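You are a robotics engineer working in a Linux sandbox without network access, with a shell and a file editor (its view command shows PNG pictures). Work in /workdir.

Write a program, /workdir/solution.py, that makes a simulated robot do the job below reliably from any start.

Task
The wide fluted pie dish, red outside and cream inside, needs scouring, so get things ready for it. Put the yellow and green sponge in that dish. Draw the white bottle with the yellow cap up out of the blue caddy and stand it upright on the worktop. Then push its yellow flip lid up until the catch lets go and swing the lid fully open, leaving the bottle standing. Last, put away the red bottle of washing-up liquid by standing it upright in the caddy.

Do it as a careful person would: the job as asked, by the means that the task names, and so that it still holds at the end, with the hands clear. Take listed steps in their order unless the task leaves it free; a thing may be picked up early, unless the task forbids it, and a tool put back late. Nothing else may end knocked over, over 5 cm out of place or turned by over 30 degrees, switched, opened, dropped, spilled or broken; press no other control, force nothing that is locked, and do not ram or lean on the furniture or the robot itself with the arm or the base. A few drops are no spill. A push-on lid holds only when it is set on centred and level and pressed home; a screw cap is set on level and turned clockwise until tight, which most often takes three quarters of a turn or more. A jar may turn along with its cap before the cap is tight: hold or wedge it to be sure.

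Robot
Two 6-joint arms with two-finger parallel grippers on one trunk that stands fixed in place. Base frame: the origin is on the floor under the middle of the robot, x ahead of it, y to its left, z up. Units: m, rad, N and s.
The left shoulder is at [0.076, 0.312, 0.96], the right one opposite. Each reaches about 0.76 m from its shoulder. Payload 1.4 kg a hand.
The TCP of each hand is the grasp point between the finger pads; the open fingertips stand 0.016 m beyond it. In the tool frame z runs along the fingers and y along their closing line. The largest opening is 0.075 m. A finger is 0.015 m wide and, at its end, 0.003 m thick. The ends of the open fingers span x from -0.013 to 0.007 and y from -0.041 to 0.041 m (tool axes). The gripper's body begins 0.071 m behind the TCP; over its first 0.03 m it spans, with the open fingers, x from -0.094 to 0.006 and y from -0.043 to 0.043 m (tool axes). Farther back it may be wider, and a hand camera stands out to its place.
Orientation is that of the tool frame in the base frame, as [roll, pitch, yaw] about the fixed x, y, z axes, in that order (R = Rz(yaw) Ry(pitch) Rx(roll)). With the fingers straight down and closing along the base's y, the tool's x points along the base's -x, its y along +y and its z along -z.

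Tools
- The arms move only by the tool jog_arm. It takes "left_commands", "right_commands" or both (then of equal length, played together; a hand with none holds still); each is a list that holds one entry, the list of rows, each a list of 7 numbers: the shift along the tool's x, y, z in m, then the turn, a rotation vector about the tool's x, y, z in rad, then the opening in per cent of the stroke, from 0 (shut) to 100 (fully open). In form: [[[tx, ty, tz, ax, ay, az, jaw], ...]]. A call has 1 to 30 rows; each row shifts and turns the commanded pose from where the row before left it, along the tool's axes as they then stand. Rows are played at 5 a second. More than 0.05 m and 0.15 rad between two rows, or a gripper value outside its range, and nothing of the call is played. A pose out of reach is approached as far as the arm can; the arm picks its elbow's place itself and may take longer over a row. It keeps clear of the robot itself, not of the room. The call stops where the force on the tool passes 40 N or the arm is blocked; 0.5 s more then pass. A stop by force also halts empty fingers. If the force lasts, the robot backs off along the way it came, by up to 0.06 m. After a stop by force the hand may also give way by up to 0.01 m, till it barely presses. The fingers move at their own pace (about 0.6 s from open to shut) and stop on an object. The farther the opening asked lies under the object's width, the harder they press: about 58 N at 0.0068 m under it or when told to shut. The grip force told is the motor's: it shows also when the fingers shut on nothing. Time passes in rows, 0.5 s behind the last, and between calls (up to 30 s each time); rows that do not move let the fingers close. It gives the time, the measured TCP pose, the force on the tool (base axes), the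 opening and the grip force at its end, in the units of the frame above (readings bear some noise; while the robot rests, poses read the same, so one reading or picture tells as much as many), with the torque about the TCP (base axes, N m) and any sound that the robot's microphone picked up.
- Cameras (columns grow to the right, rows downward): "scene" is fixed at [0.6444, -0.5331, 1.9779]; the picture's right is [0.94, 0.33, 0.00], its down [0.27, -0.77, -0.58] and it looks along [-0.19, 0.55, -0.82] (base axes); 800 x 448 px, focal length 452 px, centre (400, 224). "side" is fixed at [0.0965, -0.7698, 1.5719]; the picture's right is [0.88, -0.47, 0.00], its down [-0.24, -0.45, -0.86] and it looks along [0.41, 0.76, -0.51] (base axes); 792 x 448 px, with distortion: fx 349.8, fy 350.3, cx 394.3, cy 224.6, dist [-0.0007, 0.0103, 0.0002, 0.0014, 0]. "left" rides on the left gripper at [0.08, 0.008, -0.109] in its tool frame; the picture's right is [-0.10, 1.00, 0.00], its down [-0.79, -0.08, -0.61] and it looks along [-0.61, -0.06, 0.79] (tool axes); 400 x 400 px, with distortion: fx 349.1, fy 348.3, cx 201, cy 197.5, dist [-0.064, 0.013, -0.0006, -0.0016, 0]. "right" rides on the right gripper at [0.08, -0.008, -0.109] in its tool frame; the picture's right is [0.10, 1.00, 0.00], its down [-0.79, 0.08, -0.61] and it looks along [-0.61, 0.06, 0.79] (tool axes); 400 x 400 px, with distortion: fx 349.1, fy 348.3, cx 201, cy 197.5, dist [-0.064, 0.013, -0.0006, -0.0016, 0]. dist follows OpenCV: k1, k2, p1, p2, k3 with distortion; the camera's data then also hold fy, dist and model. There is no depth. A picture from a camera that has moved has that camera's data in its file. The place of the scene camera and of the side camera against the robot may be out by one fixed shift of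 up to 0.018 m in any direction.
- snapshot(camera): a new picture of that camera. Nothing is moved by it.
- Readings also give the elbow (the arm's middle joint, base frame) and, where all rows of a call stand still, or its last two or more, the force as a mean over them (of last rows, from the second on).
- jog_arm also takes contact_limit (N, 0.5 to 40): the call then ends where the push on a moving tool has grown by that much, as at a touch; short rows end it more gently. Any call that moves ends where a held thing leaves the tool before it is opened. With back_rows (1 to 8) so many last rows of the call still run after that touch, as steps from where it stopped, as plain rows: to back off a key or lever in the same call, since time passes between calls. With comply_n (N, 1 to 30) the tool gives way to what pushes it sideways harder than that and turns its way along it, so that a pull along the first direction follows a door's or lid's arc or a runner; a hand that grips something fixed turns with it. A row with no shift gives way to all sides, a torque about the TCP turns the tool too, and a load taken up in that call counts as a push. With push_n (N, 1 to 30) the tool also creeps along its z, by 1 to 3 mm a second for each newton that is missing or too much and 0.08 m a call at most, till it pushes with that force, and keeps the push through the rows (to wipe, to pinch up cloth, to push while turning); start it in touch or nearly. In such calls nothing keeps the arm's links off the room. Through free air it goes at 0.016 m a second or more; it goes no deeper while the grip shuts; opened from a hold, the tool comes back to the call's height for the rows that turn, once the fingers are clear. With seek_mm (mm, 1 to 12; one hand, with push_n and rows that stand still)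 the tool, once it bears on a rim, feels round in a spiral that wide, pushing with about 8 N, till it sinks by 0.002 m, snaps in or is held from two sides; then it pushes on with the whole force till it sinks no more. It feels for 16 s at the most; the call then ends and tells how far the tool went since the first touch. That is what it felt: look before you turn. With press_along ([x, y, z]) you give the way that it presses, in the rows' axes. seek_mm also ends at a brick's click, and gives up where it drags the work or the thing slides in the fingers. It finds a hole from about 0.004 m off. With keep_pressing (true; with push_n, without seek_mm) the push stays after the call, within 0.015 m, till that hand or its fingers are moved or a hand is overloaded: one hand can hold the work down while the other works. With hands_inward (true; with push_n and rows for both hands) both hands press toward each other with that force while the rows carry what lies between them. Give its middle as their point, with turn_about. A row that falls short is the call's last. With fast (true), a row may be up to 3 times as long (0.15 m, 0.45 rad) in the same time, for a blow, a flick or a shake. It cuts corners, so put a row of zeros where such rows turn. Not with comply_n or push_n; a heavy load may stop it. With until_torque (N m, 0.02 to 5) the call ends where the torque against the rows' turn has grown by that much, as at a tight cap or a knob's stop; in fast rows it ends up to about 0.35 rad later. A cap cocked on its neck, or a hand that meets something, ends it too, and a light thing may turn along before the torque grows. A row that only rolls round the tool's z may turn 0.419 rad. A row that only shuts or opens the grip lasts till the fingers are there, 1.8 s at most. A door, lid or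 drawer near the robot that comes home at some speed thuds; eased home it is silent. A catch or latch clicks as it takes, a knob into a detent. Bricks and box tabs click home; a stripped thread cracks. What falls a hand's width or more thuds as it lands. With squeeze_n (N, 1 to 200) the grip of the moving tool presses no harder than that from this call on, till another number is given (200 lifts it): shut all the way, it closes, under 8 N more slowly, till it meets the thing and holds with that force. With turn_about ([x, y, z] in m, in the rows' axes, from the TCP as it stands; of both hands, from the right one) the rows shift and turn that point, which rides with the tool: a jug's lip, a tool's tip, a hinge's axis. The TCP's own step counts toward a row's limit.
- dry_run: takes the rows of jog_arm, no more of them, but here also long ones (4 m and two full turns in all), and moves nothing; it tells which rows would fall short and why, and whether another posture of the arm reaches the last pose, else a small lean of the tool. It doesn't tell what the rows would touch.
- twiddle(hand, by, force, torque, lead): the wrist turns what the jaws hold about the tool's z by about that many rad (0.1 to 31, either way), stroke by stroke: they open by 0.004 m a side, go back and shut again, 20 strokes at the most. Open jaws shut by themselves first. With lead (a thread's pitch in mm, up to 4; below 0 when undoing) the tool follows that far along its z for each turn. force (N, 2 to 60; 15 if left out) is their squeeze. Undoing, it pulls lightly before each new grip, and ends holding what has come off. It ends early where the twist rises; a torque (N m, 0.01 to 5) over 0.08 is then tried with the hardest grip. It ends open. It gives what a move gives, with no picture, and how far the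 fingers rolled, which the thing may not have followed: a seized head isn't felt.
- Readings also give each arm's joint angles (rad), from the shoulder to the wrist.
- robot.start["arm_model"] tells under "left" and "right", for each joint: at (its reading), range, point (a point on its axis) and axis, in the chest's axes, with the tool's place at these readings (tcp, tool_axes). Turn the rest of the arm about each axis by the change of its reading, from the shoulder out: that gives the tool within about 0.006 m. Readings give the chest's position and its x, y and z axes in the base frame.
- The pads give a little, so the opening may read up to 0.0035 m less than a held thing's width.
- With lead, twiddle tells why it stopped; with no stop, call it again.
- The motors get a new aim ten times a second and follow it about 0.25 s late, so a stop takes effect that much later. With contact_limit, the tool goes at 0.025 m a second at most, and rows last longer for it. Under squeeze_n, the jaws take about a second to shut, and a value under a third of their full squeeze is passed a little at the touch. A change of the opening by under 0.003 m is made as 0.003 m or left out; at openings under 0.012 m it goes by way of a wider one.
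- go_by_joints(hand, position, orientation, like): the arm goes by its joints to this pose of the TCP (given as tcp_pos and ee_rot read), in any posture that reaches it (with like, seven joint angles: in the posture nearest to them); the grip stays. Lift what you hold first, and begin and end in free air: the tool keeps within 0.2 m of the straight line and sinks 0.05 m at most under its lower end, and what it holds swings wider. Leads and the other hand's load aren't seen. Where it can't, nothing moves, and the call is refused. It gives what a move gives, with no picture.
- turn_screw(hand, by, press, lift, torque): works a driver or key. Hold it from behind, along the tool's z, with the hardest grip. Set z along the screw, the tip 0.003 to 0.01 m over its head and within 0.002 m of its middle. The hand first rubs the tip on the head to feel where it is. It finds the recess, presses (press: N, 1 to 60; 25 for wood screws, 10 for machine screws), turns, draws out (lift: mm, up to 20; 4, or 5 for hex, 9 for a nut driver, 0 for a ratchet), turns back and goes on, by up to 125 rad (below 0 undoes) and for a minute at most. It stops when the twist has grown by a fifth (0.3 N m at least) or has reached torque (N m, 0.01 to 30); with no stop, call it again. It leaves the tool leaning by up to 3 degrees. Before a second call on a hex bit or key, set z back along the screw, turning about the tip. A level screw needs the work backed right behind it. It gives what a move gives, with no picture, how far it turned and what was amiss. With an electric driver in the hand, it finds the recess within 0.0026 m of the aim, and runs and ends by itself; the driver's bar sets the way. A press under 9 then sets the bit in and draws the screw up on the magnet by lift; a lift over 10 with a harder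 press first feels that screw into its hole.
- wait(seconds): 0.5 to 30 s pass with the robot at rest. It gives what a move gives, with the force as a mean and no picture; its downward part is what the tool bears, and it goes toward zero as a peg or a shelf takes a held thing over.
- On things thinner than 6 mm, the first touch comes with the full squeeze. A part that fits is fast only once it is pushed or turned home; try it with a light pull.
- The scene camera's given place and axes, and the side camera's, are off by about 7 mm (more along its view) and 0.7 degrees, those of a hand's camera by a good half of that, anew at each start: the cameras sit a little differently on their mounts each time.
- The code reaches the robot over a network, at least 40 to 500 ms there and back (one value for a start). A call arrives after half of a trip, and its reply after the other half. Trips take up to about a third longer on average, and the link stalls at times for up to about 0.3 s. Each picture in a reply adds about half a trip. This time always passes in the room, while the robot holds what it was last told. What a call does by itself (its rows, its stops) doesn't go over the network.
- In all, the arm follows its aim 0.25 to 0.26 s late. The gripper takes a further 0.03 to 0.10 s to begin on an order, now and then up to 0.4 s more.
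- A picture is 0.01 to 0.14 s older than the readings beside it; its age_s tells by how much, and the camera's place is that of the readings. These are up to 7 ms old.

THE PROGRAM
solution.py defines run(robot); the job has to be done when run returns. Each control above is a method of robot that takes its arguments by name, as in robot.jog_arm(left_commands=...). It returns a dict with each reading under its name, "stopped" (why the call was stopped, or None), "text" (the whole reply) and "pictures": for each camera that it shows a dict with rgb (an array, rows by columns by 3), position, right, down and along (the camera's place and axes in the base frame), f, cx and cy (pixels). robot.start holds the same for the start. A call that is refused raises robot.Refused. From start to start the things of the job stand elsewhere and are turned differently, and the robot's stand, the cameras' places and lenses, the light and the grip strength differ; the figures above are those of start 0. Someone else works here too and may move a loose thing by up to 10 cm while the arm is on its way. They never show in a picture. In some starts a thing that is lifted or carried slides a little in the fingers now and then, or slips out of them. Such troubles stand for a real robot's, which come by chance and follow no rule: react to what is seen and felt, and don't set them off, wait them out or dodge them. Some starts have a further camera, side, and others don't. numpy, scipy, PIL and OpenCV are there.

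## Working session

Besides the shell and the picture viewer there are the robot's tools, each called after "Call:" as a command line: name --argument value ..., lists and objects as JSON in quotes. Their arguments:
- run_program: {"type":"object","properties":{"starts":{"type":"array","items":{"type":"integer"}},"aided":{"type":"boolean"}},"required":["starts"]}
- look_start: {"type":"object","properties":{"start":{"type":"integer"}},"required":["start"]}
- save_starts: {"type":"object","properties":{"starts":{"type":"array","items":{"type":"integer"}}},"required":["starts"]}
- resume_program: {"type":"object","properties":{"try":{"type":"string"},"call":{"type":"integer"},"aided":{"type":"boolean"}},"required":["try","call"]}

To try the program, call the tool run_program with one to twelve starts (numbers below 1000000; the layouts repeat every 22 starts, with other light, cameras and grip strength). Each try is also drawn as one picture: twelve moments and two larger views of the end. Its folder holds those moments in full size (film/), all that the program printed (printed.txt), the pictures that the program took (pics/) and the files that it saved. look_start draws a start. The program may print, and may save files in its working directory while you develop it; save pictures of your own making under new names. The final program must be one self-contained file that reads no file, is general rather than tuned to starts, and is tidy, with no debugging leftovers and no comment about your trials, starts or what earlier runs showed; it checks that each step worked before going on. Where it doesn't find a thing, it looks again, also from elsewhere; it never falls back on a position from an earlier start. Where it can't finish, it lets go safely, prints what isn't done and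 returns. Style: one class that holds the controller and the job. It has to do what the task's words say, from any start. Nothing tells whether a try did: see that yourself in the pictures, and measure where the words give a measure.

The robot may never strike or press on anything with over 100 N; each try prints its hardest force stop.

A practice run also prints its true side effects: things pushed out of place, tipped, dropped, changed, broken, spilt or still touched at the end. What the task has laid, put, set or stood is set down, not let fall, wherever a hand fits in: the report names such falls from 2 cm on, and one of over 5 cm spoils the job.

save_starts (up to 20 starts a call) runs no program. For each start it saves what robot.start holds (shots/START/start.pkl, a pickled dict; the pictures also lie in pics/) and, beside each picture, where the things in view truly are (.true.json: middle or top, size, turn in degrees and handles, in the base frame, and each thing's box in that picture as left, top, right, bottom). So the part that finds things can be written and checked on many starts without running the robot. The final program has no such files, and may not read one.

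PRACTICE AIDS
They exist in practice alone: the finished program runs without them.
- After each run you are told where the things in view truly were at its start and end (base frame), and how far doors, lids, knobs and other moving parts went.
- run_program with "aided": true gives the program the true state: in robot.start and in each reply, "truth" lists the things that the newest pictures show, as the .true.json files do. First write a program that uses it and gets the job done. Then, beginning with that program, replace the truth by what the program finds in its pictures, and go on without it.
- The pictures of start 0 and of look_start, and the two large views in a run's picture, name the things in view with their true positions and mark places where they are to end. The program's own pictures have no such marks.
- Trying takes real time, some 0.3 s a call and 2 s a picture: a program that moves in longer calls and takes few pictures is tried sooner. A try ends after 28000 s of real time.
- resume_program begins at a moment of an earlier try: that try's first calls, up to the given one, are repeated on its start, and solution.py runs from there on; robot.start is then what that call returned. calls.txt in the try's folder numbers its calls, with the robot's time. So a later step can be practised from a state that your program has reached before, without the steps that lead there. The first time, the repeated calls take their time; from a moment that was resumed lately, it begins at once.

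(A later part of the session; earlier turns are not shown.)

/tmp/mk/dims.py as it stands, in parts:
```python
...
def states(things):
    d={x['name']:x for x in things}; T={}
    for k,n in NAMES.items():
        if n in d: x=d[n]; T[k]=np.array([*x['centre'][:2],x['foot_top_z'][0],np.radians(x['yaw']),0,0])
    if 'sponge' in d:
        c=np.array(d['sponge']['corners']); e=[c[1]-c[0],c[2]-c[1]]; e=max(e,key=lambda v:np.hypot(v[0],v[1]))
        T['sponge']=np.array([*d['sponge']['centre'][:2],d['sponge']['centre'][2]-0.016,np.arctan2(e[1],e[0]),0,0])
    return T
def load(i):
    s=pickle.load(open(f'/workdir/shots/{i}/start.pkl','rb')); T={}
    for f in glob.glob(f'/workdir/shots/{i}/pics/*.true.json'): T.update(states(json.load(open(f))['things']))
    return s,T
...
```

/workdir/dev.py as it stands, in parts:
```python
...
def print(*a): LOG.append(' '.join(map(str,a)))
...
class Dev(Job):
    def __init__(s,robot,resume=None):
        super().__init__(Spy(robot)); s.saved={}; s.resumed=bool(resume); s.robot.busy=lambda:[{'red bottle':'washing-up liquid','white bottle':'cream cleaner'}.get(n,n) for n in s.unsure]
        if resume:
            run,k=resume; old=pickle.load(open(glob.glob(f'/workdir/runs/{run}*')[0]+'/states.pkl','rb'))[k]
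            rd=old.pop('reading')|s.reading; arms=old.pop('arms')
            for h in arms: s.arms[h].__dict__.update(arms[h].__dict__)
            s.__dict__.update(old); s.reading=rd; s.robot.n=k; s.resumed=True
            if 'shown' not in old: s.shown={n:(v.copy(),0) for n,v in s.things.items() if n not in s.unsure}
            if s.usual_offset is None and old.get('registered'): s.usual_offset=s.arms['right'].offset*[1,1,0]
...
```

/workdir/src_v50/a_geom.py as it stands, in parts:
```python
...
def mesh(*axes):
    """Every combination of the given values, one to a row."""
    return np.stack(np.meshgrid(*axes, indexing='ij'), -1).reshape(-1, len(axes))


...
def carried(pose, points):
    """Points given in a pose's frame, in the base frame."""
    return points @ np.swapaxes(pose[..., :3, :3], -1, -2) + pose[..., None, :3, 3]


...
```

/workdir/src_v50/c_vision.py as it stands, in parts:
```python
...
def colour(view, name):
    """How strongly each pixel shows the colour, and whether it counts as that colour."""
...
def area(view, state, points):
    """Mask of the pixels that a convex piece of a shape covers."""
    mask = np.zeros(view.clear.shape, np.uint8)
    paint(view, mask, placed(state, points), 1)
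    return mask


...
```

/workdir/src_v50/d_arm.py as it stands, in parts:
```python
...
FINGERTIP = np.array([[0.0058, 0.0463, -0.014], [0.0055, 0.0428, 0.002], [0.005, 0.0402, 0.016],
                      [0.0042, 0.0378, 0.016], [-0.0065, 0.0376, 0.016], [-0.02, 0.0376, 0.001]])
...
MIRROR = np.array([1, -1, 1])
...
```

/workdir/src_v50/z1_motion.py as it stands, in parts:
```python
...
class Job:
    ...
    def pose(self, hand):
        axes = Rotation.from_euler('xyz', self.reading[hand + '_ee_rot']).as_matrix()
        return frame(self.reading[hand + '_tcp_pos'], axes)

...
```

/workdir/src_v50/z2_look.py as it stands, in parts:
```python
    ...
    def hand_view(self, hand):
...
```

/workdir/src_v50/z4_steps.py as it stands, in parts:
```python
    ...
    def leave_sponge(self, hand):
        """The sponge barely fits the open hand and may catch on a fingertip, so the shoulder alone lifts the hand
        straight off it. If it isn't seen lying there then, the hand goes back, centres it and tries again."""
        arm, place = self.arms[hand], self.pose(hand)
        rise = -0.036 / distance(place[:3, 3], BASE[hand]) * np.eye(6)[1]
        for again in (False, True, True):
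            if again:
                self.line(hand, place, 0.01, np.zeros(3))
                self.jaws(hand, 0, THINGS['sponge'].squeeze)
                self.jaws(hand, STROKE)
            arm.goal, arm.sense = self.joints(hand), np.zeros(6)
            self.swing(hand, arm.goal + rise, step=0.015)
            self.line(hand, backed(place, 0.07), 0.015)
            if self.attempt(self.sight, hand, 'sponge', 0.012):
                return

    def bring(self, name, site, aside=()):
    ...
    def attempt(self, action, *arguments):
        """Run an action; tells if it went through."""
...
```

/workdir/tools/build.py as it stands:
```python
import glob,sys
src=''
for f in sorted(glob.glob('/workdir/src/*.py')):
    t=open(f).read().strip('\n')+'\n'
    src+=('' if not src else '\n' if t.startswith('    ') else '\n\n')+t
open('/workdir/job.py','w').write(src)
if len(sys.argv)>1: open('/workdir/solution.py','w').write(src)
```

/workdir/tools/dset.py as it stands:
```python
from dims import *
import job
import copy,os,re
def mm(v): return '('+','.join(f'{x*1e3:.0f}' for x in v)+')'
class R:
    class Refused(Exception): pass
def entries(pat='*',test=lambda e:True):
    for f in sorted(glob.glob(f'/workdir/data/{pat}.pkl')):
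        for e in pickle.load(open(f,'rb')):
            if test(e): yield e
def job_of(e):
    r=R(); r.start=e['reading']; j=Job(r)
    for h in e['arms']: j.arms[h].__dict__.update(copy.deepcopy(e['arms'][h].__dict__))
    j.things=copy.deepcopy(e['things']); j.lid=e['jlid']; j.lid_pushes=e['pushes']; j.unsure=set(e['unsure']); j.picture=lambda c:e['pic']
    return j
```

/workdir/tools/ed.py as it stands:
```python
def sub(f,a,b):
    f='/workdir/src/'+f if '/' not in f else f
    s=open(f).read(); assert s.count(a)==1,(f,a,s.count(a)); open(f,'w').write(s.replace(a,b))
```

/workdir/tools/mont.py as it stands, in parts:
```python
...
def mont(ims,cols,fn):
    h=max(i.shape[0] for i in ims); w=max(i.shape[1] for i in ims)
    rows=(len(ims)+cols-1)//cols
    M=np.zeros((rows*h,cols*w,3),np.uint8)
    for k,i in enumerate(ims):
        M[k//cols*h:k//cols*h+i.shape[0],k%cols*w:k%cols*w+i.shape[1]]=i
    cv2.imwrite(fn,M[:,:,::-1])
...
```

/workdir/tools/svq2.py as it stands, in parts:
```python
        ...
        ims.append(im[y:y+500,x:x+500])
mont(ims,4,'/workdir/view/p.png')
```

View /workdir/runs/050_start89/film.png

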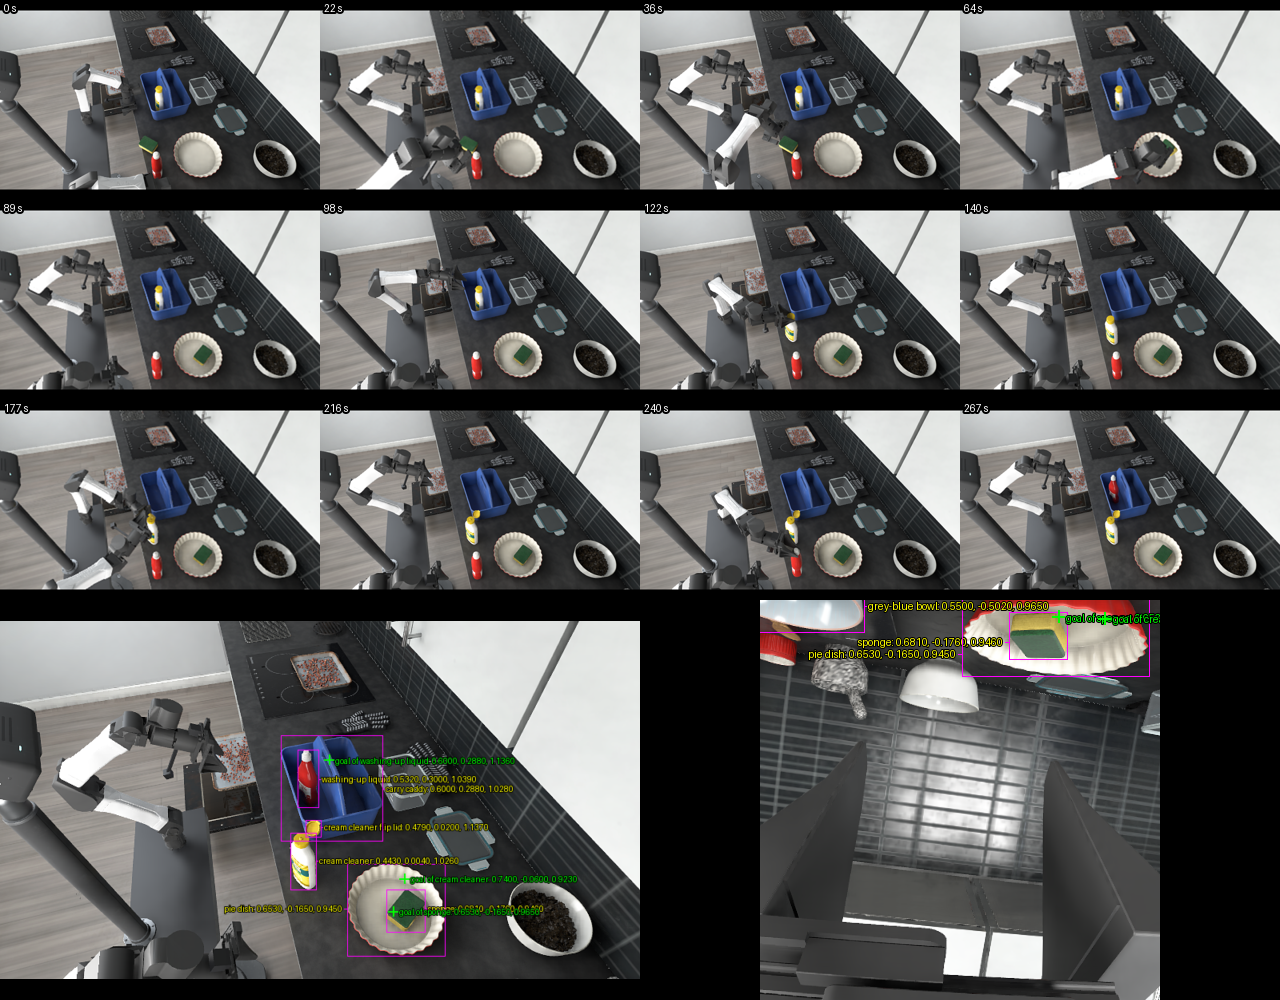

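Call:
run_program --starts '[98,99,100,101,103,104,105,106,107,108,109,110]'

```text
start 98: the program ran to its end; ended at 339 s after 144 calls; force stops 0; side effects: none; picture: runs/051_start98/film.png
truly, at the start (base frame, m): sponge middle [0.479, -0.108, 0.939]; pie dish middle [0.713, -0.224, 0.945], turned 17.0 degrees; cream cleaner middle [0.541, 0.127, 1.03], turned -90.0 degrees; main worktop top [0.74, -0.16, 0.923], turned -90.0 degrees; cream cleaner flip lid middle [0.541, 0.127, 1.137], turned to -0.0 degrees (shut 0.0, open 150.0); washing-up liquid middle [0.432, -0.241, 1.035], turned -61.0 degrees; carry caddy middle [0.6, 0.217, 1.028], turned -90.0 degrees; grey-blue bowl middle [0.55, -0.573, 0.965], turned -90.0 degrees; cutlery drawer middle [0.575, 0.399, 0.718], slid to 0.0 (shut 0.0, open 0.42)
truly, at the end (base frame, m): sponge middle [0.707, -0.224, 0.946]; pie dish middle [0.713, -0.224, 0.945], turned 17.0 degrees; cream cleaner middle [0.423, -0.09, 1.026], turned -67.0 degrees; main worktop top [0.74, -0.16, 0.923], turned -90.0 degrees; cream cleaner flip lid middle [0.459, -0.074, 1.137], turned to 150.0 degrees (shut 0.0, open 150.0); washing-up liquid middle [0.521, 0.128, 1.039], turned -71.0 degrees; carry caddy middle [0.6, 0.217, 1.028], turned -90.0 degrees; grey-blue bowl middle [0.55, -0.573, 0.965], turned -90.0 degrees
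truly, parts that move: cream cleaner flip lid turns from 0 (shut) to 150 (open) degrees: -0 at the start, -0 to 150 on the way, 150 at the end; cutlery drawer slides from 0 (shut) to 420 (open) mm: 0 at the start, 0 to 0 on the way, 0 at the end; front lid clip turns from 0 (shut) to 90 (open) degrees: 0 at the start, 0 to 0 on the way, 0 at the end; left lid clip turns from 0 (shut) to 90 (open) degrees: 0 at the start, 0 to 0 on the way, 0 at the end; right lid clip turns from 0 (shut) to 90 (open) degrees: 0 at the start, 0 to 0 on the way, 0 at the end; back lid clip turns from 0 (shut) to 90 (open) degrees: 0 at the start, 0 to 0 on the way, 0 at the end
Next: put the sponge in the dish
Next: put the sponge in the dish
Next: stand the white bottle on the worktop
Next: open the flip lid
Next: stand the red bottle in the caddy
The job is done.

start 99: the program ran to its end; ended at 259 s after 122 calls; force stops 0; side effects: none; picture: runs/051_start99/film.png
truly, at the start (base frame, m): sponge middle [0.487, -0.106, 0.939]; pie dish middle [0.704, -0.288, 0.945], turned -80.0 degrees; cream cleaner middle [0.541, 0.085, 1.03], turned -90.0 degrees; main worktop top [0.74, -0.26, 0.923], turned -90.0 degrees; cream cleaner flip lid middle [0.541, 0.085, 1.137], turned to -0.0 degrees (shut 0.0, open 150.0); washing-up liquid middle [0.506, -0.329, 1.035], turned -106.0 degrees; carry caddy middle [0.6, 0.175, 1.028], turned -90.0 degrees; cutlery drawer middle [0.575, 0.299, 0.718], slid to 0.0 (shut 0.0, open 0.42); grey-blue bowl middle [0.55, -0.615, 0.965], turned -90.0 degrees; left crockery cupboard door middle [0.409, -0.276, 0.462], turned to 0.0 degrees (shut 0.0, open 100.0)
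truly, at the end (base frame, m): sponge middle [0.691, -0.281, 0.946]; pie dish middle [0.704, -0.288, 0.945], turned -80.0 degrees; cream cleaner middle [0.422, -0.136, 1.026], turned -67.0 degrees; main worktop top [0.74, -0.26, 0.923], turned -90.0 degrees; cream cleaner flip lid middle [0.458, -0.121, 1.137], turned to 150.0 degrees (shut 0.0, open 150.0); washing-up liquid middle [0.531, 0.119, 1.039], turned -98.0 degrees; carry caddy middle [0.6, 0.175, 1.028], turned -90.0 degrees
truly, parts that move: cream cleaner flip lid turns from 0 (shut) to 150 (open) degrees: -0 at the start, -0 to 150 on the way, 150 at the end; cutlery drawer slides from 0 (shut) to 420 (open) mm: 0 at the start, 0 to 0 on the way, 0 at the end; left crockery cupboard door turns from 0 (shut) to 100 (open) degrees: 0 at the start, 0 to 0 on the way, 0 at the end; front lid clip turns from 0 (shut) to 90 (open) degrees: 0 at the start, 0 to 0 on the way, 0 at the end; right lid clip turns from 0 (shut) to 90 (open) degrees: 0 at the start, 0 to 0 on the way, 0 at the end; left lid clip turns from 0 (shut) to 90 (open) degrees: 0 at the start, 0 to 0 on the way, 0 at the end; back lid clip turns from 0 (shut) to 90 (open) degrees: 0 at the start, 0 to 0 on the way, 0 at the end
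Next: put the sponge in the dish
Next: stand the white bottle on the worktop
Next: open the flip lid
Next: stand the red bottle in the caddy
The job is done.

start 100: the program ran to its end; ended at 249 s after 130 calls; force stops 0; side effects: none; picture: runs/051_start100/film.png
truly, at the start (base frame, m): sponge middle [0.441, -0.105, 0.939]; pie dish middle [0.652, -0.14, 0.945], turned -174.0 degrees; cream cleaner middle [0.505, 0.15, 1.03], turned -90.0 degrees; main worktop top [0.74, -0.16, 0.923], turned -90.0 degrees; cream cleaner flip lid middle [0.505, 0.15, 1.137], turned to -0.0 degrees (shut 0.0, open 150.0); washing-up liquid middle [0.454, -0.269, 1.035], turned 164.0 degrees; carry caddy middle [0.564, 0.24, 1.028], turned -90.0 degrees; grey-blue bowl middle [0.514, -0.55, 0.965], turned -90.0 degrees
truly, at the end (base frame, m): sponge middle [0.65, -0.135, 0.946]; pie dish middle [0.652, -0.14, 0.945], turned -174.0 degrees; cream cleaner middle [0.445, -0.046, 1.026], turned -51.0 degrees; main worktop top [0.74, -0.16, 0.923], turned -90.0 degrees; cream cleaner flip lid middle [0.476, -0.022, 1.137], turned to 150.0 degrees (shut 0.0, open 150.0); washing-up liquid middle [0.495, 0.236, 1.039], turned -143.0 degrees; carry caddy middle [0.564, 0.24, 1.028], turned -90.0 degrees; grey-blue bowl middle [0.514, -0.55, 0.965], turned -90.0 degrees
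truly, parts that move: cream cleaner flip lid turns from 0 (shut) to 150 (open) degrees: -0 at the start, -0 to 150 on the way, 150 at the end; cutlery drawer slides from 0 (shut) to 420 (open) mm: 0 at the start, 0 to 0 on the way, 0 at the end; front lid clip turns from 0 (shut) to 90 (open) degrees: 0 at the start, 0 to 0 on the way, 0 at the end; right lid clip turns from 0 (shut) to 90 (open) degrees: 0 at the start, 0 to 0 on the way, 0 at the end; left lid clip turns from 0 (shut) to 90 (open) degrees: 0 at the start, 0 to 0 on the way, 0 at the end; back lid clip turns from 0 (shut) to 90 (open) degrees: 0 at the start, 0 to 0 on the way, 0 at the end
Next: put the sponge in the dish
Next: stand the white bottle on the worktop
Trouble: the left arm stopped: a row fell short
Next: open the flip lid
Next: stand the red bottle in the caddy
The job is done.

start 101: the program ran to its end; ended at 260 s after 119 calls; force stops 0; side effects: none; picture: runs/051_start101/film.png
truly, at the start (base frame, m): sponge middle [0.485, -0.076, 0.939]; pie dish middle [0.698, -0.294, 0.945], turned 81.0 degrees; cream cleaner middle [0.541, 0.107, 1.03], turned -90.0 degrees; main worktop top [0.74, -0.16, 0.923], turned -90.0 degrees; cream cleaner flip lid middle [0.541, 0.107, 1.137], turned to -0.0 degrees (shut 0.0, open 150.0); washing-up liquid middle [0.461, -0.272, 1.035], turned -152.0 degrees; carry caddy middle [0.6, 0.197, 1.028], turned -90.0 degrees; cutlery drawer middle [0.575, 0.399, 0.718], slid to 0.0 (shut 0.0, open 0.42); grey-blue bowl middle [0.55, -0.593, 0.965], turned -90.0 degrees
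truly, at the end (base frame, m): sponge middle [0.706, -0.305, 0.946]; pie dish middle [0.698, -0.294, 0.945], turned 81.0 degrees; cream cleaner middle [0.46, -0.073, 1.026], turned -64.0 degrees; main worktop top [0.74, -0.16, 0.923], turned -90.0 degrees; cream cleaner flip lid middle [0.495, -0.055, 1.137], turned to 150.0 degrees (shut 0.0, open 150.0); washing-up liquid middle [0.521, 0.135, 1.039], turned -99.0 degrees; carry caddy middle [0.6, 0.197, 1.028], turned -90.0 degrees
truly, parts that move: cream cleaner flip lid turns from 0 (shut) to 150 (open) degrees: -0 at the start, -0 to 150 on the way, 150 at the end; cutlery drawer slides from 0 (shut) to 420 (open) mm: 0 at the start, 0 to 0 on the way, 0 at the end; front lid clip turns from 0 (shut) to 90 (open) degrees: 0 at the start, 0 to 0 on the way, 0 at the end; kitchen scale tare button slides from 0 (shut) to 2 (open) mm: -0 at the start, -0 to -0 on the way, -0 at the end; right lid clip turns from 0 (shut) to 90 (open) degrees: 0 at the start, 0 to 0 on the way, 0 at the end; back lid clip turns from 0 (shut) to 90 (open) degrees: 0 at the start, 0 to 0 on the way, 0 at the end; left lid clip turns from 0 (shut) to 90 (open) degrees: 0 at the start, 0 to 0 on the way, 0 at the end
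Next: put the sponge in the dish
Next: stand the white bottle on the worktop
Next: open the flip lid
Next: stand the red bottle in the caddy
The job is done.

start 103: the program ran to its end; ended at 284 s after 121 calls; force stops 0; side effects: none; picture: runs/051_start103/film.png
truly, at the start (base frame, m): sponge middle [0.41, -0.259, 0.939]; pie dish middle [0.638, -0.473, 0.945], turned -173.0 degrees; cream cleaner middle [0.488, -0.05, 1.03], turned -90.0 degrees; main worktop top [0.74, -0.36, 0.923], turned -90.0 degrees; cream cleaner flip lid middle [0.488, -0.05, 1.137], turned to -0.0 degrees (shut 0.0, open 150.0); washing-up liquid middle [0.432, -0.473, 1.035], turned -130.0 degrees; carry caddy middle [0.547, 0.04, 1.028], turned -90.0 degrees; cutlery drawer middle [0.575, 0.199, 0.718], slid to 0.0 (shut 0.0, open 0.42); grey-blue bowl middle [0.497, -0.75, 0.965], turned -90.0 degrees; left crockery cupboard door middle [0.409, -0.376, 0.462], turned to 0.0 degrees (shut 0.0, open 100.0)
truly, at the end (base frame, m): sponge middle [0.643, -0.464, 0.946]; pie dish middle [0.638, -0.473, 0.945], turned -173.0 degrees; cream cleaner middle [0.442, -0.291, 1.026], turned -69.0 degrees; main worktop top [0.74, -0.36, 0.923], turned -90.0 degrees; cream cleaner flip lid middle [0.478, -0.277, 1.137], turned to 150.0 degrees (shut 0.0, open 150.0); washing-up liquid middle [0.483, 0.024, 1.039], turned -102.0 degrees; carry caddy middle [0.547, 0.04, 1.028], turned -90.0 degrees
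truly, parts that move: cream cleaner flip lid turns from 0 (shut) to 150 (open) degrees: -0 at the start, -0 to 150 on the way, 150 at the end; cutlery drawer slides from 0 (shut) to 420 (open) mm: 0 at the start, 0 to 0 on the way, 0 at the end; left crockery cupboard door turns from 0 (shut) to 100 (open) degrees: 0 at the start, 0 to 0 on the way, 0 at the end; front lid clip turns from 0 (shut) to 90 (open) degrees: 0 at the start, 0 to 0 on the way, 0 at the end; left lid clip turns from 0 (shut) to 90 (open) degrees: 0 at the start, 0 to 0 on the way, 0 at the end; back lid clip turns from 0 (shut) to 90 (open) degrees: 0 at the start, 0 to 0 on the way, 0 at the end; right lid clip turns from 0 (shut) to 90 (open) degrees: 0 at the start, 0 to 0 on the way, 0 at the end
Next: put the sponge in the dish
Next: stand the white bottle on the worktop
Next: open the flip lid
Next: stand the red bottle in the caddy
The job is done.

start 104: the program ran to its end; ended at 268 s after 132 calls; force stops 0; side effects: none; picture: runs/051_start104/film.png
truly, at the start (base frame, m): sponge middle [0.441, -0.124, 0.939]; pie dish middle [0.665, -0.251, 0.945], turned 7.0 degrees; cream cleaner middle [0.508, 0.05, 1.03], turned -90.0 degrees; main worktop top [0.74, -0.26, 0.923], turned -90.0 degrees; cream cleaner flip lid middle [0.508, 0.05, 1.137], turned to -0.0 degrees (shut 0.0, open 150.0); washing-up liquid middle [0.48, -0.261, 1.035], turned -78.0 degrees; carry caddy middle [0.567, 0.14, 1.028], turned -90.0 degrees; cutlery drawer middle [0.575, 0.299, 0.718], slid to 0.0 (shut 0.0, open 0.42); grey-blue bowl middle [0.517, -0.65, 0.965], turned -90.0 degrees; left crockery cupboard door middle [0.409, -0.276, 0.462], turned to 0.0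 degrees (shut 0.0, open 100.0)
truly, at the end (base frame, m): sponge middle [0.673, -0.248, 0.946]; pie dish middle [0.665, -0.251, 0.945], turned 7.0 degrees; cream cleaner middle [0.427, -0.14, 1.026], turned -46.0 degrees; main worktop top [0.74, -0.26, 0.923], turned -90.0 degrees; cream cleaner flip lid middle [0.456, -0.113, 1.137], turned to 150.0 degrees (shut 0.0, open 150.0); washing-up liquid middle [0.496, 0.119, 1.039], turned -82.0 degrees; carry caddy middle [0.567, 0.14, 1.028], turned -90.0 degrees
truly, parts that move: cream cleaner flip lid turns from 0 (shut) to 150 (open) degrees: -0 at the start, -0 to 150 on the way, 150 at the end; cutlery drawer slides from 0 (shut) to 420 (open) mm: 0 at the start, 0 to 0 on the way, 0 at the end; left crockery cupboard door turns from 0 (shut) to 100 (open) degrees: 0 at the start, 0 to 0 on the way, 0 at the end; front lid clip turns from 0 (shut) to 90 (open) degrees: 0 at the start, 0 to 0 on the way, 0 at the end; right lid clip turns from 0 (shut) to 90 (open) degrees: 0 at the start, 0 to 0 on the way, 0 at the end; left lid clip turns from 0 (shut) to 90 (open) degrees: 0 at the start, 0 to 0 on the way, 0 at the end; back lid clip turns from 0 (shut) to 90 (open) degrees: 0 at the start, 0 to 0 on the way, 0 at the end
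Next: put the sponge in the dish
Next: stand the white bottle on the worktop
Next: open the flip lid
Next: stand the red bottle in the caddy
The job is done.

start 105: the program ran to its end; ended at 268 s after 122 calls; force stops 0; side effects: none; picture: runs/051_start105/film.png
truly, at the start (base frame, m): sponge middle [0.443, -0.072, 0.939]; pie dish middle [0.672, -0.285, 0.945], turned -82.0 degrees; cream cleaner middle [0.493, 0.1, 1.03], turned -90.0 degrees; main worktop top [0.74, -0.21, 0.923], turned -90.0 degrees; cream cleaner flip lid middle [0.493, 0.1, 1.137], turned to -0.0 degrees (shut 0.0, open 150.0); washing-up liquid middle [0.449, -0.294, 1.035], turned -122.0 degrees; carry caddy middle [0.552, 0.19, 1.028], turned -90.0 degrees; cutlery drawer middle [0.575, 0.349, 0.718], slid to 0.0 (shut 0.0, open 0.42); grey-blue bowl middle [0.502, -0.6, 0.965], turned -90.0 degrees; left crockery cupboard door middle [0.409, -0.226, 0.462], turned to 0.0 degrees (shut 0.0, open 100.0)
truly, at the end (base frame, m): sponge middle [0.664, -0.264, 0.946]; pie dish middle [0.672, -0.285, 0.945], turned -82.0 degrees; cream cleaner middle [0.431, -0.106, 1.026], turned -51.0 degrees; main worktop top [0.74, -0.21, 0.923], turned -90.0 degrees; cream cleaner flip lid middle [0.461, -0.081, 1.137], turned to 150.0 degrees (shut 0.0, open 150.0); washing-up liquid middle [0.471, 0.148, 1.039], turned -106.0 degrees; carry caddy middle [0.552, 0.19, 1.028], turned -90.0 degrees; grey-blue bowl middle [0.502, -0.6, 0.965], turned -90.0 degrees
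truly, parts that move: cream cleaner flip lid turns from 0 (shut) to 150 (open) degrees: -0 at the start, -0 to 150 on the way, 150 at the end; cutlery drawer slides from 0 (shut) to 420 (open) mm: 0 at the start, 0 to 0 on the way, 0 at the end; left crockery cupboard door turns from 0 (shut) to 100 (open) degrees: 0 at the start, 0 to 0 on the way, 0 at the end; front lid clip turns from 0 (shut) to 90 (open) degrees: 0 at the start, 0 to 0 on the way, 0 at the end; right lid clip turns from 0 (shut) to 90 (open) degrees: 0 at the start, 0 to 0 on the way, 0 at the end; left lid clip turns from 0 (shut) to 90 (open) degrees: 0 at the start, 0 to 0 on the way, 0 at the end; kitchen scale tare button slides from 0 (shut) to 2 (open) mm: -0 at the start, -0 to -0 on the way, -0 at the end; back lid clip turns from 0 (shut) to 90 (open) degrees: 0 at the start, 0 to 0 on the way, 0 at the end
Next: put the sponge in the dish
Next: stand the white bottle on the worktop
Next: open the flip lid
Next: stand the red bottle in the caddy
The job is done.

start 106: the program ran to its end; ended at 358 s after 147 calls; force stops 0; side effects: none; picture: runs/051_start106/film.png
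truly, at the start (base frame, m): sponge middle [0.421, -0.024, 0.939]; pie dish middle [0.682, -0.205, 0.945], turned 90.0 degrees; cream cleaner middle [0.541, 0.204, 1.03], turned -90.0 degrees; main worktop top [0.74, -0.06, 0.923], turned -90.0 degrees; cream cleaner flip lid middle [0.541, 0.204, 1.137], turned to -0.0 degrees (shut 0.0, open 150.0); washing-up liquid middle [0.416, -0.158, 1.035], turned -121.0 degrees; carry caddy middle [0.6, 0.294, 1.028], turned -90.0 degrees; grey-blue bowl middle [0.55, -0.496, 0.965], turned -90.0 degrees; cutlery drawer middle [0.575, 0.499, 0.718], slid to 0.0 (shut 0.0, open 0.42)
truly, at the end (base frame, m): sponge middle [0.648, -0.215, 0.946]; pie dish middle [0.682, -0.205, 0.945], turned 90.0 degrees; cream cleaner middle [0.437, -0.115, 1.026], turned -82.0 degrees; main worktop top [0.74, -0.06, 0.923], turned -90.0 degrees; cream cleaner flip lid middle [0.476, -0.109, 1.137], turned to 150.0 degrees (shut 0.0, open 150.0); washing-up liquid middle [0.535, 0.294, 1.039], turned -102.0 degrees; carry caddy middle [0.6, 0.294, 1.028], turned -90.0 degrees; grey-blue bowl middle [0.55, -0.496, 0.965], turned -90.0 degrees
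truly, parts that move: cream cleaner flip lid turns from 0 (shut) to 150 (open) degrees: -0 at the start, -0 to 150 on the way, 150 at the end; cutlery drawer slides from 0 (shut) to 420 (open) mm: 0 at the start, 0 to 0 on the way, 0 at the end; front lid clip turns from 0 (shut) to 90 (open) degrees: 0 at the start, 0 to 0 on the way, 0 at the end; right lid clip turns from 0 (shut) to 90 (open) degrees: 0 at the start, 0 to 0 on the way, 0 at the end; left lid clip turns from 0 (shut) to 90 (open) degrees: 0 at the start, 0 to 0 on the way, 0 at the end
Next: put the sponge in the dish
Next: put the sponge in the dish
Next: stand the white bottle on the worktop
Next: open the flip lid
Next: stand the red bottle in the caddy
The job is done.

start 107: the program ran to its end; ended at 337 s after 156 calls; force stops 0; side effects: none; picture: runs/051_start107/film.png
truly, at the start (base frame, m): sponge middle [0.453, -0.027, 0.939]; pie dish middle [0.644, -0.247, 0.945], turned 0.0 degrees; cream cleaner middle [0.478, 0.15, 1.03], turned -90.0 degrees; main worktop top [0.74, -0.16, 0.923], turned -90.0 degrees; cream cleaner flip lid middle [0.478, 0.15, 1.137], turned to -0.0 degrees (shut 0.0, open 150.0); washing-up liquid middle [0.467, -0.177, 1.035], turned -92.0 degrees; carry caddy middle [0.537, 0.24, 1.028], turned -90.0 degrees; grey-blue bowl middle [0.487, -0.55, 0.965], turned -90.0 degrees; kitchen scale tare button middle [0.626, -0.595, 0.942], slid to -0.0 (shut 0.0, open 0.002)
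truly, at the end (base frame, m): sponge middle [0.628, -0.235, 0.946]; pie dish middle [0.644, -0.247, 0.945], turned 0.0 degrees; cream cleaner middle [0.441, -0.142, 1.026], turned -68.0 degrees; main worktop top [0.74, -0.16, 0.923], turned -90.0 degrees; cream cleaner flip lid middle [0.478, -0.127, 1.137], turned to 150.0 degrees (shut 0.0, open 150.0); washing-up liquid middle [0.459, 0.246, 1.039], turned -63.0 degrees; carry caddy middle [0.537, 0.24, 1.028], turned -90.0 degrees; grey-blue bowl middle [0.487, -0.55, 0.965], turned -90.0 degrees
truly, parts that move: cream cleaner flip lid turns from 0 (shut) to 150 (open) degrees: -0 at the start, -0 to 150 on the way, 150 at the end; kitchen scale tare button slides from 0 (shut) to 2 (open) mm: -0 at the start, -0 to -0 on the way, -0 at the end; cutlery drawer slides from 0 (shut) to 420 (open) mm: 0 at the start, 0 to 0 on the way, 0 at the end; front lid clip turns from 0 (shut) to 90 (open) degrees: 0 at the start, 0 to 0 on the way, 0 at the end; left lid clip turns from 0 (shut) to 90 (open) degrees: 0 at the start, 0 to 0 on the way, 0 at the end; right lid clip turns from 0 (shut) to 90 (open) degrees: 0 at the start, 0 to 0 on the way, 0 at the end
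Next: put the sponge in the dish
Next: put the sponge in the dish
Next: stand the white bottle on the worktop
Next: open the flip lid
Next: stand the red bottle in the caddy
The job is done.

start 108: the program ran to its end; ended at 301 s after 135 calls; force stops 0; side effects: none; picture: runs/051_start108/film.png
truly, at the start (base frame, m): sponge middle [0.427, 0.017, 0.939]; pie dish middle [0.709, -0.003, 0.945], turned 84.0 degrees; cream cleaner middle [0.475, 0.25, 1.03], turned -90.0 degrees; main worktop top [0.74, -0.06, 0.923], turned -90.0 degrees; cream cleaner flip lid middle [0.475, 0.25, 1.137], turned to -0.0 degrees (shut 0.0, open 150.0); washing-up liquid middle [0.43, -0.205, 1.035], turned -150.0 degrees; carry caddy middle [0.534, 0.34, 1.028], turned -90.0 degrees; grey-blue bowl middle [0.484, -0.45, 0.965], turned -90.0 degrees
truly, at the end (base frame, m): sponge middle [0.722, 0.036, 0.946]; pie dish middle [0.709, -0.003, 0.945], turned 84.0 degrees; cream cleaner middle [0.441, -0.004, 1.026], turned -53.0 degrees; main worktop top [0.74, -0.06, 0.923], turned -90.0 degrees; cream cleaner flip lid middle [0.472, 0.02, 1.137], turned to 150.0 degrees (shut 0.0, open 150.0); washing-up liquid middle [0.474, 0.353, 1.039], turned -100.0 degrees; carry caddy middle [0.534, 0.34, 1.028], turned -90.0 degrees; grey-blue bowl middle [0.484, -0.45, 0.965], turned -90.0 degrees
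truly, parts that move: cream cleaner flip lid turns from 0 (shut) to 150 (open) degrees: -0 at the start, -0 to 150 on the way, 150 at the end; cutlery drawer slides from 0 (shut) to 420 (open) mm: 0 at the start, 0 to 0 on the way, 0 at the end; front lid clip turns from 0 (shut) to 90 (open) degrees: 0 at the start, 0 to 0 on the way, 0 at the end; left lid clip turns from 0 (shut) to 90 (open) degrees: 0 at the start, 0 to 0 on the way, 0 at the end; right lid clip turns from 0 (shut) to 90 (open) degrees: 0 at the start, 0 to 0 on the way, 0 at the end; back lid clip turns from 0 (shut) to 90 (open) degrees: 0 at the start, 0 to 0 on the way, 0 at the end
Next: put the sponge in the dish
Trouble: the left camera does not show the sponge where it should be
Trouble: the left camera does not show the sponge where it should be
Trouble: the left camera does not show the sponge where it should be
Next: stand the white bottle on the worktop
Next: open the flip lid
Next: stand the red bottle in the caddy
The job is done.

start 109: the program ran to its end; ended at 246 s after 122 calls; force stops 0; side effects: none; picture: runs/051_start109/film.png
truly, at the start (base frame, m): sponge middle [0.41, -0.056, 0.939]; pie dish middle [0.653, -0.323, 0.945], turned 85.0 degrees; cream cleaner middle [0.541, 0.094, 1.03], turned -90.0 degrees; main worktop top [0.74, -0.26, 0.923], turned -90.0 degrees; cream cleaner flip lid middle [0.541, 0.094, 1.137], turned to -0.0 degrees (shut 0.0, open 150.0); washing-up liquid middle [0.46, -0.254, 1.035], turned 61.0 degrees; carry caddy middle [0.6, 0.184, 1.028], turned -90.0 degrees; cutlery drawer middle [0.575, 0.299, 0.718], slid to 0.0 (shut 0.0, open 0.42); grey-blue bowl middle [0.55, -0.606, 0.965], turned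 -90.0 degrees; left crockery cupboard door middle [0.409, -0.276, 0.462], turned to 0.0 degrees (shut 0.0, open 100.0)
truly, at the end (base frame, m): sponge middle [0.643, -0.338, 0.946]; pie dish middle [0.653, -0.323, 0.945], turned 85.0 degrees; cream cleaner middle [0.441, -0.091, 1.026], turned -64.0 degrees; main worktop top [0.74, -0.26, 0.923], turned -90.0 degrees; cream cleaner flip lid middle [0.477, -0.074, 1.137], turned to 150.0 degrees (shut 0.0, open 150.0); washing-up liquid middle [0.532, 0.127, 1.039], turned 82.0 degrees; carry caddy middle [0.6, 0.184, 1.028], turned -90.0 degrees
truly, parts that move: cream cleaner flip lid turns from 0 (shut) to 150 (open) degrees: -0 at the start, -0 to 150 on the way, 150 at the end; cutlery drawer slides from 0 (shut) to 420 (open) mm: 0 at the start, 0 to 0 on the way, 0 at the end; left crockery cupboard door turns from 0 (shut) to 100 (open) degrees: 0 at the start, 0 to 0 on the way, 0 at the end; front lid clip turns from 0 (shut) to 90 (open) degrees: 0 at the start, 0 to 0 on the way, 0 at the end; right lid clip turns from 0 (shut) to 90 (open) degrees: 0 at the start, 0 to 0 on the way, 0 at the end; left lid clip turns from 0 (shut) to 90 (open) degrees: 0 at the start, 0 to 0 on the way, 0 at the end; back lid clip turns from 0 (shut) to 90 (open) degrees: 0 at the start, 0 to 0 on the way, 0 at the end
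Next: put the sponge in the dish
Next: stand the white bottle on the worktop
Next: open the flip lid
Next: stand the red bottle in the caddy
The job is done.

start 110: the program ran to its end; ended at 298 s after 128 calls; force stops 0; side effects: none; picture: runs/051_start110/film.png
truly, at the start (base frame, m): sponge middle [0.463, -0.034, 0.939]; pie dish middle [0.662, -0.099, 0.945], turned -92.0 degrees; cream cleaner middle [0.502, 0.15, 1.03], turned -90.0 degrees; main worktop top [0.74, -0.16, 0.923], turned -90.0 degrees; cream cleaner flip lid middle [0.502, 0.15, 1.137], turned to -0.0 degrees (shut 0.0, open 150.0); washing-up liquid middle [0.459, -0.249, 1.035], turned -48.0 degrees; carry caddy middle [0.561, 0.24, 1.028], turned -90.0 degrees
truly, at the end (base frame, m): sponge middle [0.652, -0.1, 0.946]; pie dish middle [0.662, -0.099, 0.945], turned -92.0 degrees; cream cleaner middle [0.426, -0.067, 1.026], turned -51.0 degrees; main worktop top [0.74, -0.16, 0.923], turned -90.0 degrees; cream cleaner flip lid middle [0.456, -0.042, 1.137], turned to 150.0 degrees (shut 0.0, open 150.0); washing-up liquid middle [0.497, 0.254, 1.039], turned -28.0 degrees; carry caddy middle [0.561, 0.24, 1.028], turned -90.0 degrees
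truly, parts that move: cream cleaner flip lid turns from 0 (shut) to 150 (open) degrees: -0 at the start, -0 to 150 on the way, 150 at the end; cutlery drawer slides from 0 (shut) to 420 (open) mm: 0 at the start, 0 to 0 on the way, 0 at the end; front lid clip turns from 0 (shut) to 90 (open) degrees: 0 at the start, 0 to 0 on the way, 0 at the end; right lid clip turns from 0 (shut) to 90 (open) degrees: 0 at the start, 0 to 0 on the way, 0 at the end; left lid clip turns from 0 (shut) to 90 (open) degrees: 0 at the start, 0 to 0 on the way, 0 at the end; back lid clip turns from 0 (shut) to 90 (open) degrees: 0 at the start, 0 to 0 on the way, 0 at the end
Next: put the sponge in the dish
Next: stand the white bottle on the worktop
Next: open the flip lid
Next: stand the red bottle in the caddy
The job is done.
```

```bash
cd /workdir; cat > /tmp/e.py <<'EOF'
import sys; sys.path.insert(0,'tools')
from ed import sub
sub('src/z4_steps.py','''        straight off it. If it isn't seen lying there then, the hand goes back, centres it and tries again."""''',
'''        straight off it. If it has come along all the same, the hand goes back, centres it and tries again."""''')
sub('src/z4_steps.py','''            if self.attempt(self.sight, hand, 'sponge', 0.012):
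                return
''','''            if self.attempt(self.sight, hand, 'sponge', 0.012) or not self.sponge_clings(hand):
                return

    def sponge_clings(self, hand):
        """Whether the hand's camera shows the sponge's colours right by a fingertip."""
        view, near = self.hand_view(hand), FINGERTIP[3] + mesh(*[[-0.007, 0.007]] * 3)
        shown = np.maximum(colour(view, 'green')[1], colour(view, 'yellow')[1]) * view.clear
        tips = [area(view, np.zeros(6), carried(self.pose(hand), points)) for points in (near, near * MIRROR)]
        return (shown * np.maximum(*tips)).sum() > 50
''')
EOF
python3 /tmp/e.py; python3 tools/build.py; cd tools; export OMP_NUM_THREADS=1; cat > cl.py <<'EOF'
from dset import *
import sys
ims=[]
for e in entries('04[3-8]*',lambda e:e.get('name')=='sponge' and e['reach']<0.02):
    j=job_of(e); h=e['cam']
    view, near = j.hand_view(h), FINGERTIP[3] + mesh(*[[-0.007, 0.007]] * 3)
    shown = np.maximum(colour(view, 'green')[1], colour(view, 'yellow')[1]) * view.clear
    tips = [area(view, np.zeros(6), carried(j.pose(h), points)) for points in (near, near * MIRROR)]
    n=(shown*np.maximum(*tips)).sum()
    print(e['run'],e['call'],n,end=' | ')
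    if n>0 or e['run']=='048_start64':
        im=np.array(e['pic']['rgb']).copy(); m=np.maximum(*tips)>0; im[m]=im[m]//2+np.uint8([0,0,100]); im[(shown>0)&m]=(255,0,255)
        cv2.putText(im,f"{e['run']} {e['call']} {n:.0f}",(5,380),0,0.6,(255,0,255),2); ims.append(im)
mont(ims[:12],4,'/workdir/view/p.png')
EOF
python3 cl.py
```

```text
047_start46 54 0.0 | 047_start56 32 0.0 | 047_start60 31 0.0 | 047_start61 31 0.0 | 047_start62 53 0.0 | 047_start63 78 0.0 | 047_start65 33 0.0 | 047_start66 29 0.0 | 047_start67 32 0.0 | 047_start68 60 0.0 | 047_start69 56 0.0 | 048_start64 41 0.0 | 048_start64 47 0.0 | 048_start64 53 0.0 | 048_start65 70 0.0 | 048_start70 63 0.0 | 048_start71 73 15.0 | 048_start72 34 0.0 | 048_start73 32 0.0 | 048_start74 32 0.0 | 048_start75 31 0.0 | 
```

View /workdir/view/p.png

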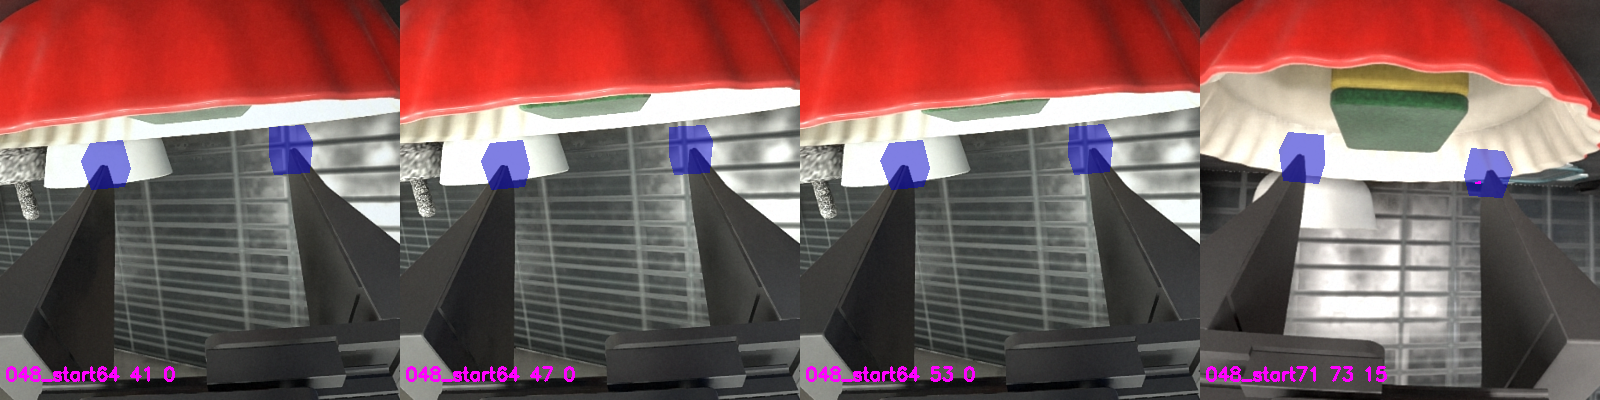

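```bash
cd /workdir/tools; export OMP_NUM_THREADS=1; ls ../runs | grep -E "^04[0-6]" | tr '\n' ' '; cat > cl2.py <<'EOF'
from dset import *
import sys
ims=[]
for run in ['046_start56','043_start56','042_start56','041_start56']:
  d=f'/workdir/runs/{run}'
  if not os.path.exists(d+'/states.pkl'): continue
  S=pickle.load(open(d+'/states.pkl','rb')); mount=list(S.values())[-1]['arms']['right'].mount
  for f in sorted(glob.glob(d+'/pics/*_right.png'))[3:]:
    J=json.load(open(f[:-3]+'json')); J=J.get('camera',J) if isinstance(J.get('camera',None),dict) else J
    pic=dict(J); pic['rgb']=cv2.imread(f)[:,:,::-1]
    e=next(entries('047_start56',lambda e:e.get('name')=='sponge' and e['reach']<0.02)); j=job_of(e); j.arms['right'].mount=mount
    pic2=dict(e['pic']); pic2['rgb']=pic['rgb']; j.picture=lambda c:pic2; h='right'
    view, near = j.hand_view(h), FINGERTIP[3] + mesh(*[[-0.007, 0.007]] * 3)
    shown = np.maximum(colour(view, 'green')[1], colour(view, 'yellow')[1]) * view.clear
    tips = [area(view, np.zeros(6), carried(j.pose(h), points)) for points in (near, near * MIRROR)]
    n=(shown*np.maximum(*tips)).sum(); print(run,f[-13:-10],n,end=' | ')
    if n>0:
        im=np.array(pic['rgb']).copy(); m=np.maximum(*tips)>0; im[m]=im[m]//2+np.uint8([0,0,100]); im[(shown>0)&m]=(255,0,255)
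        cv2.putText(im,f"{run} {f[-13:-10]} {n:.0f}",(5,380),0,0.6,(255,0,255),2); ims.append(im)
mont(ims[:8],4,'/workdir/view/p.png')
EOF
python3 cl2.py
```

```text
040_start56 041_start56 042_start56 043_start56 044_start46 045_start46 046_start56 046_start56 075 0.0 | 046_start56 086 7.0 | 046_start56 093 0.0 | 046_start56 101 8.0 | 046_start56 115 7.0 | 046_start56 123 5.0 | 046_start56 130 9.0 | 043_start56 073 0.0 | 043_start56 083 0.0 | 043_start56 093 0.0 | 043_start56 102 0.0 | 043_start56 112 0.0 | 043_start56 122 0.0 | 043_start56 134 0.0 | 043_start56 145 0.0 | 043_start56 157 0.0 | 043_start56 168 0.0 | 043_start56 179 0.0 | 043_start56 190 0.0 | 043_start56 201 0.0 | 043_start56 212 0.0 | 043_start56 223 0.0 | 043_start56 234 0.0 | 043_start56 245 0.0 | 043_start56 256 0.0 | 043_start56 267 0.0 | 043_start56 277 0.0 | 043_start56 288 0.0 | 042_start56 049 2421.0 | 042_start56 051 0.0 | 042_start56 054 288.0 | 042_start56 056 2509.0 | 042_start56 059 654.0 | 041_start56 048 2456.0 | 041_start56 050 2649.0 | 041_start56 052 0.0 | 041_start56 055 223.0 | 041_start56 057 2542.0 | 041_start56 060 2329.0 | 041_start56 062 2527.0 | 041_start56 064 0.0 | 041_start56 067 114.0 | 041_start56 069 2327.0 | 041_start56 072 2156.0 | 041_start56 074 2381.0 | 041_start56 076 0.0 | 
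```

View /workdir/view/p.png

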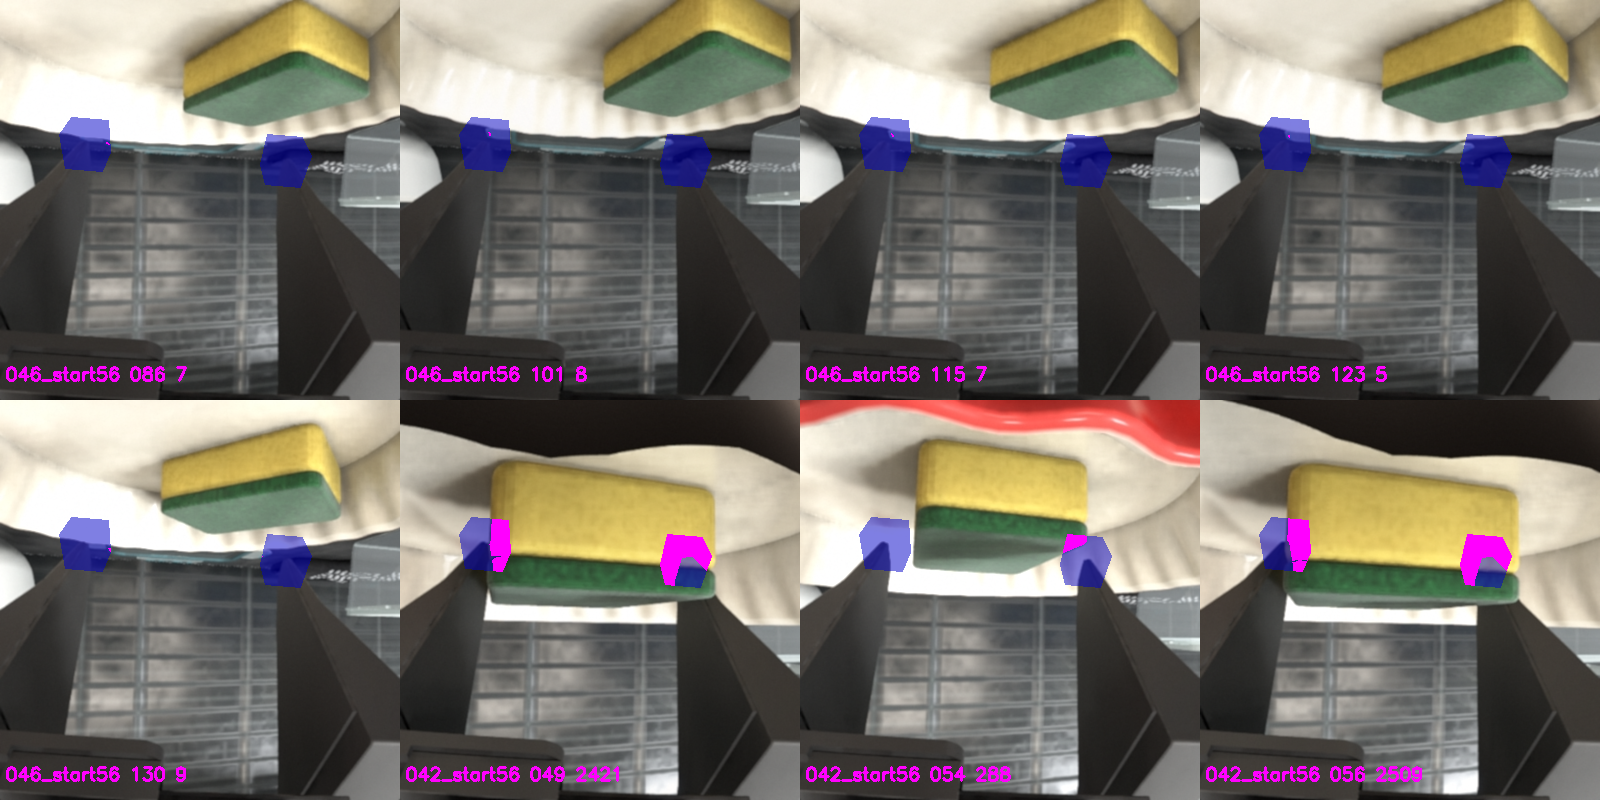

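```bash
cd /workdir; sed -i 's/return (shown \* np.maximum(\*tips)).sum() > 50/return (shown * np.maximum(*tips)).sum() > 100/' src/z4_steps.py; tools/devsol.sh; sed -n 50,68p runs/051_start100/calls.txt | tr '\n' ';'; grep -c DEAD /tmp/mA.txt /tmp/mB.txt; wc -l /tmp/mA.txt /tmp/mB.txt
```

```text
50 98.9 s go_by_joints;51 99.7 s go_by_joints;52 100.6 s go_by_joints;53 100.7 s snapshot;54 102.7 s go_by_joints;55 103.5 s go_by_joints;56 104.3 s go_by_joints;57 105.2 s go_by_joints;58 106.0 s go_by_joints;59 107.6 s jog_arm;60 109.0 s jog_arm;61 109.8 s go_by_joints;62 110.5 s go_by_joints;63 111.7 s jog_arm;64 112.7 s jog_arm;65 113.5 s go_by_joints;66 114.7 s jog_arm;67 116.8 s jog_arm;68 121.8 s jog_arm;/tmp/mA.txt:0
  37 /tmp/mA.txt
  37 total
grep: /tmp/mB.txt: No such file or directory
wc: /tmp/mB.txt: No such file or directory
```

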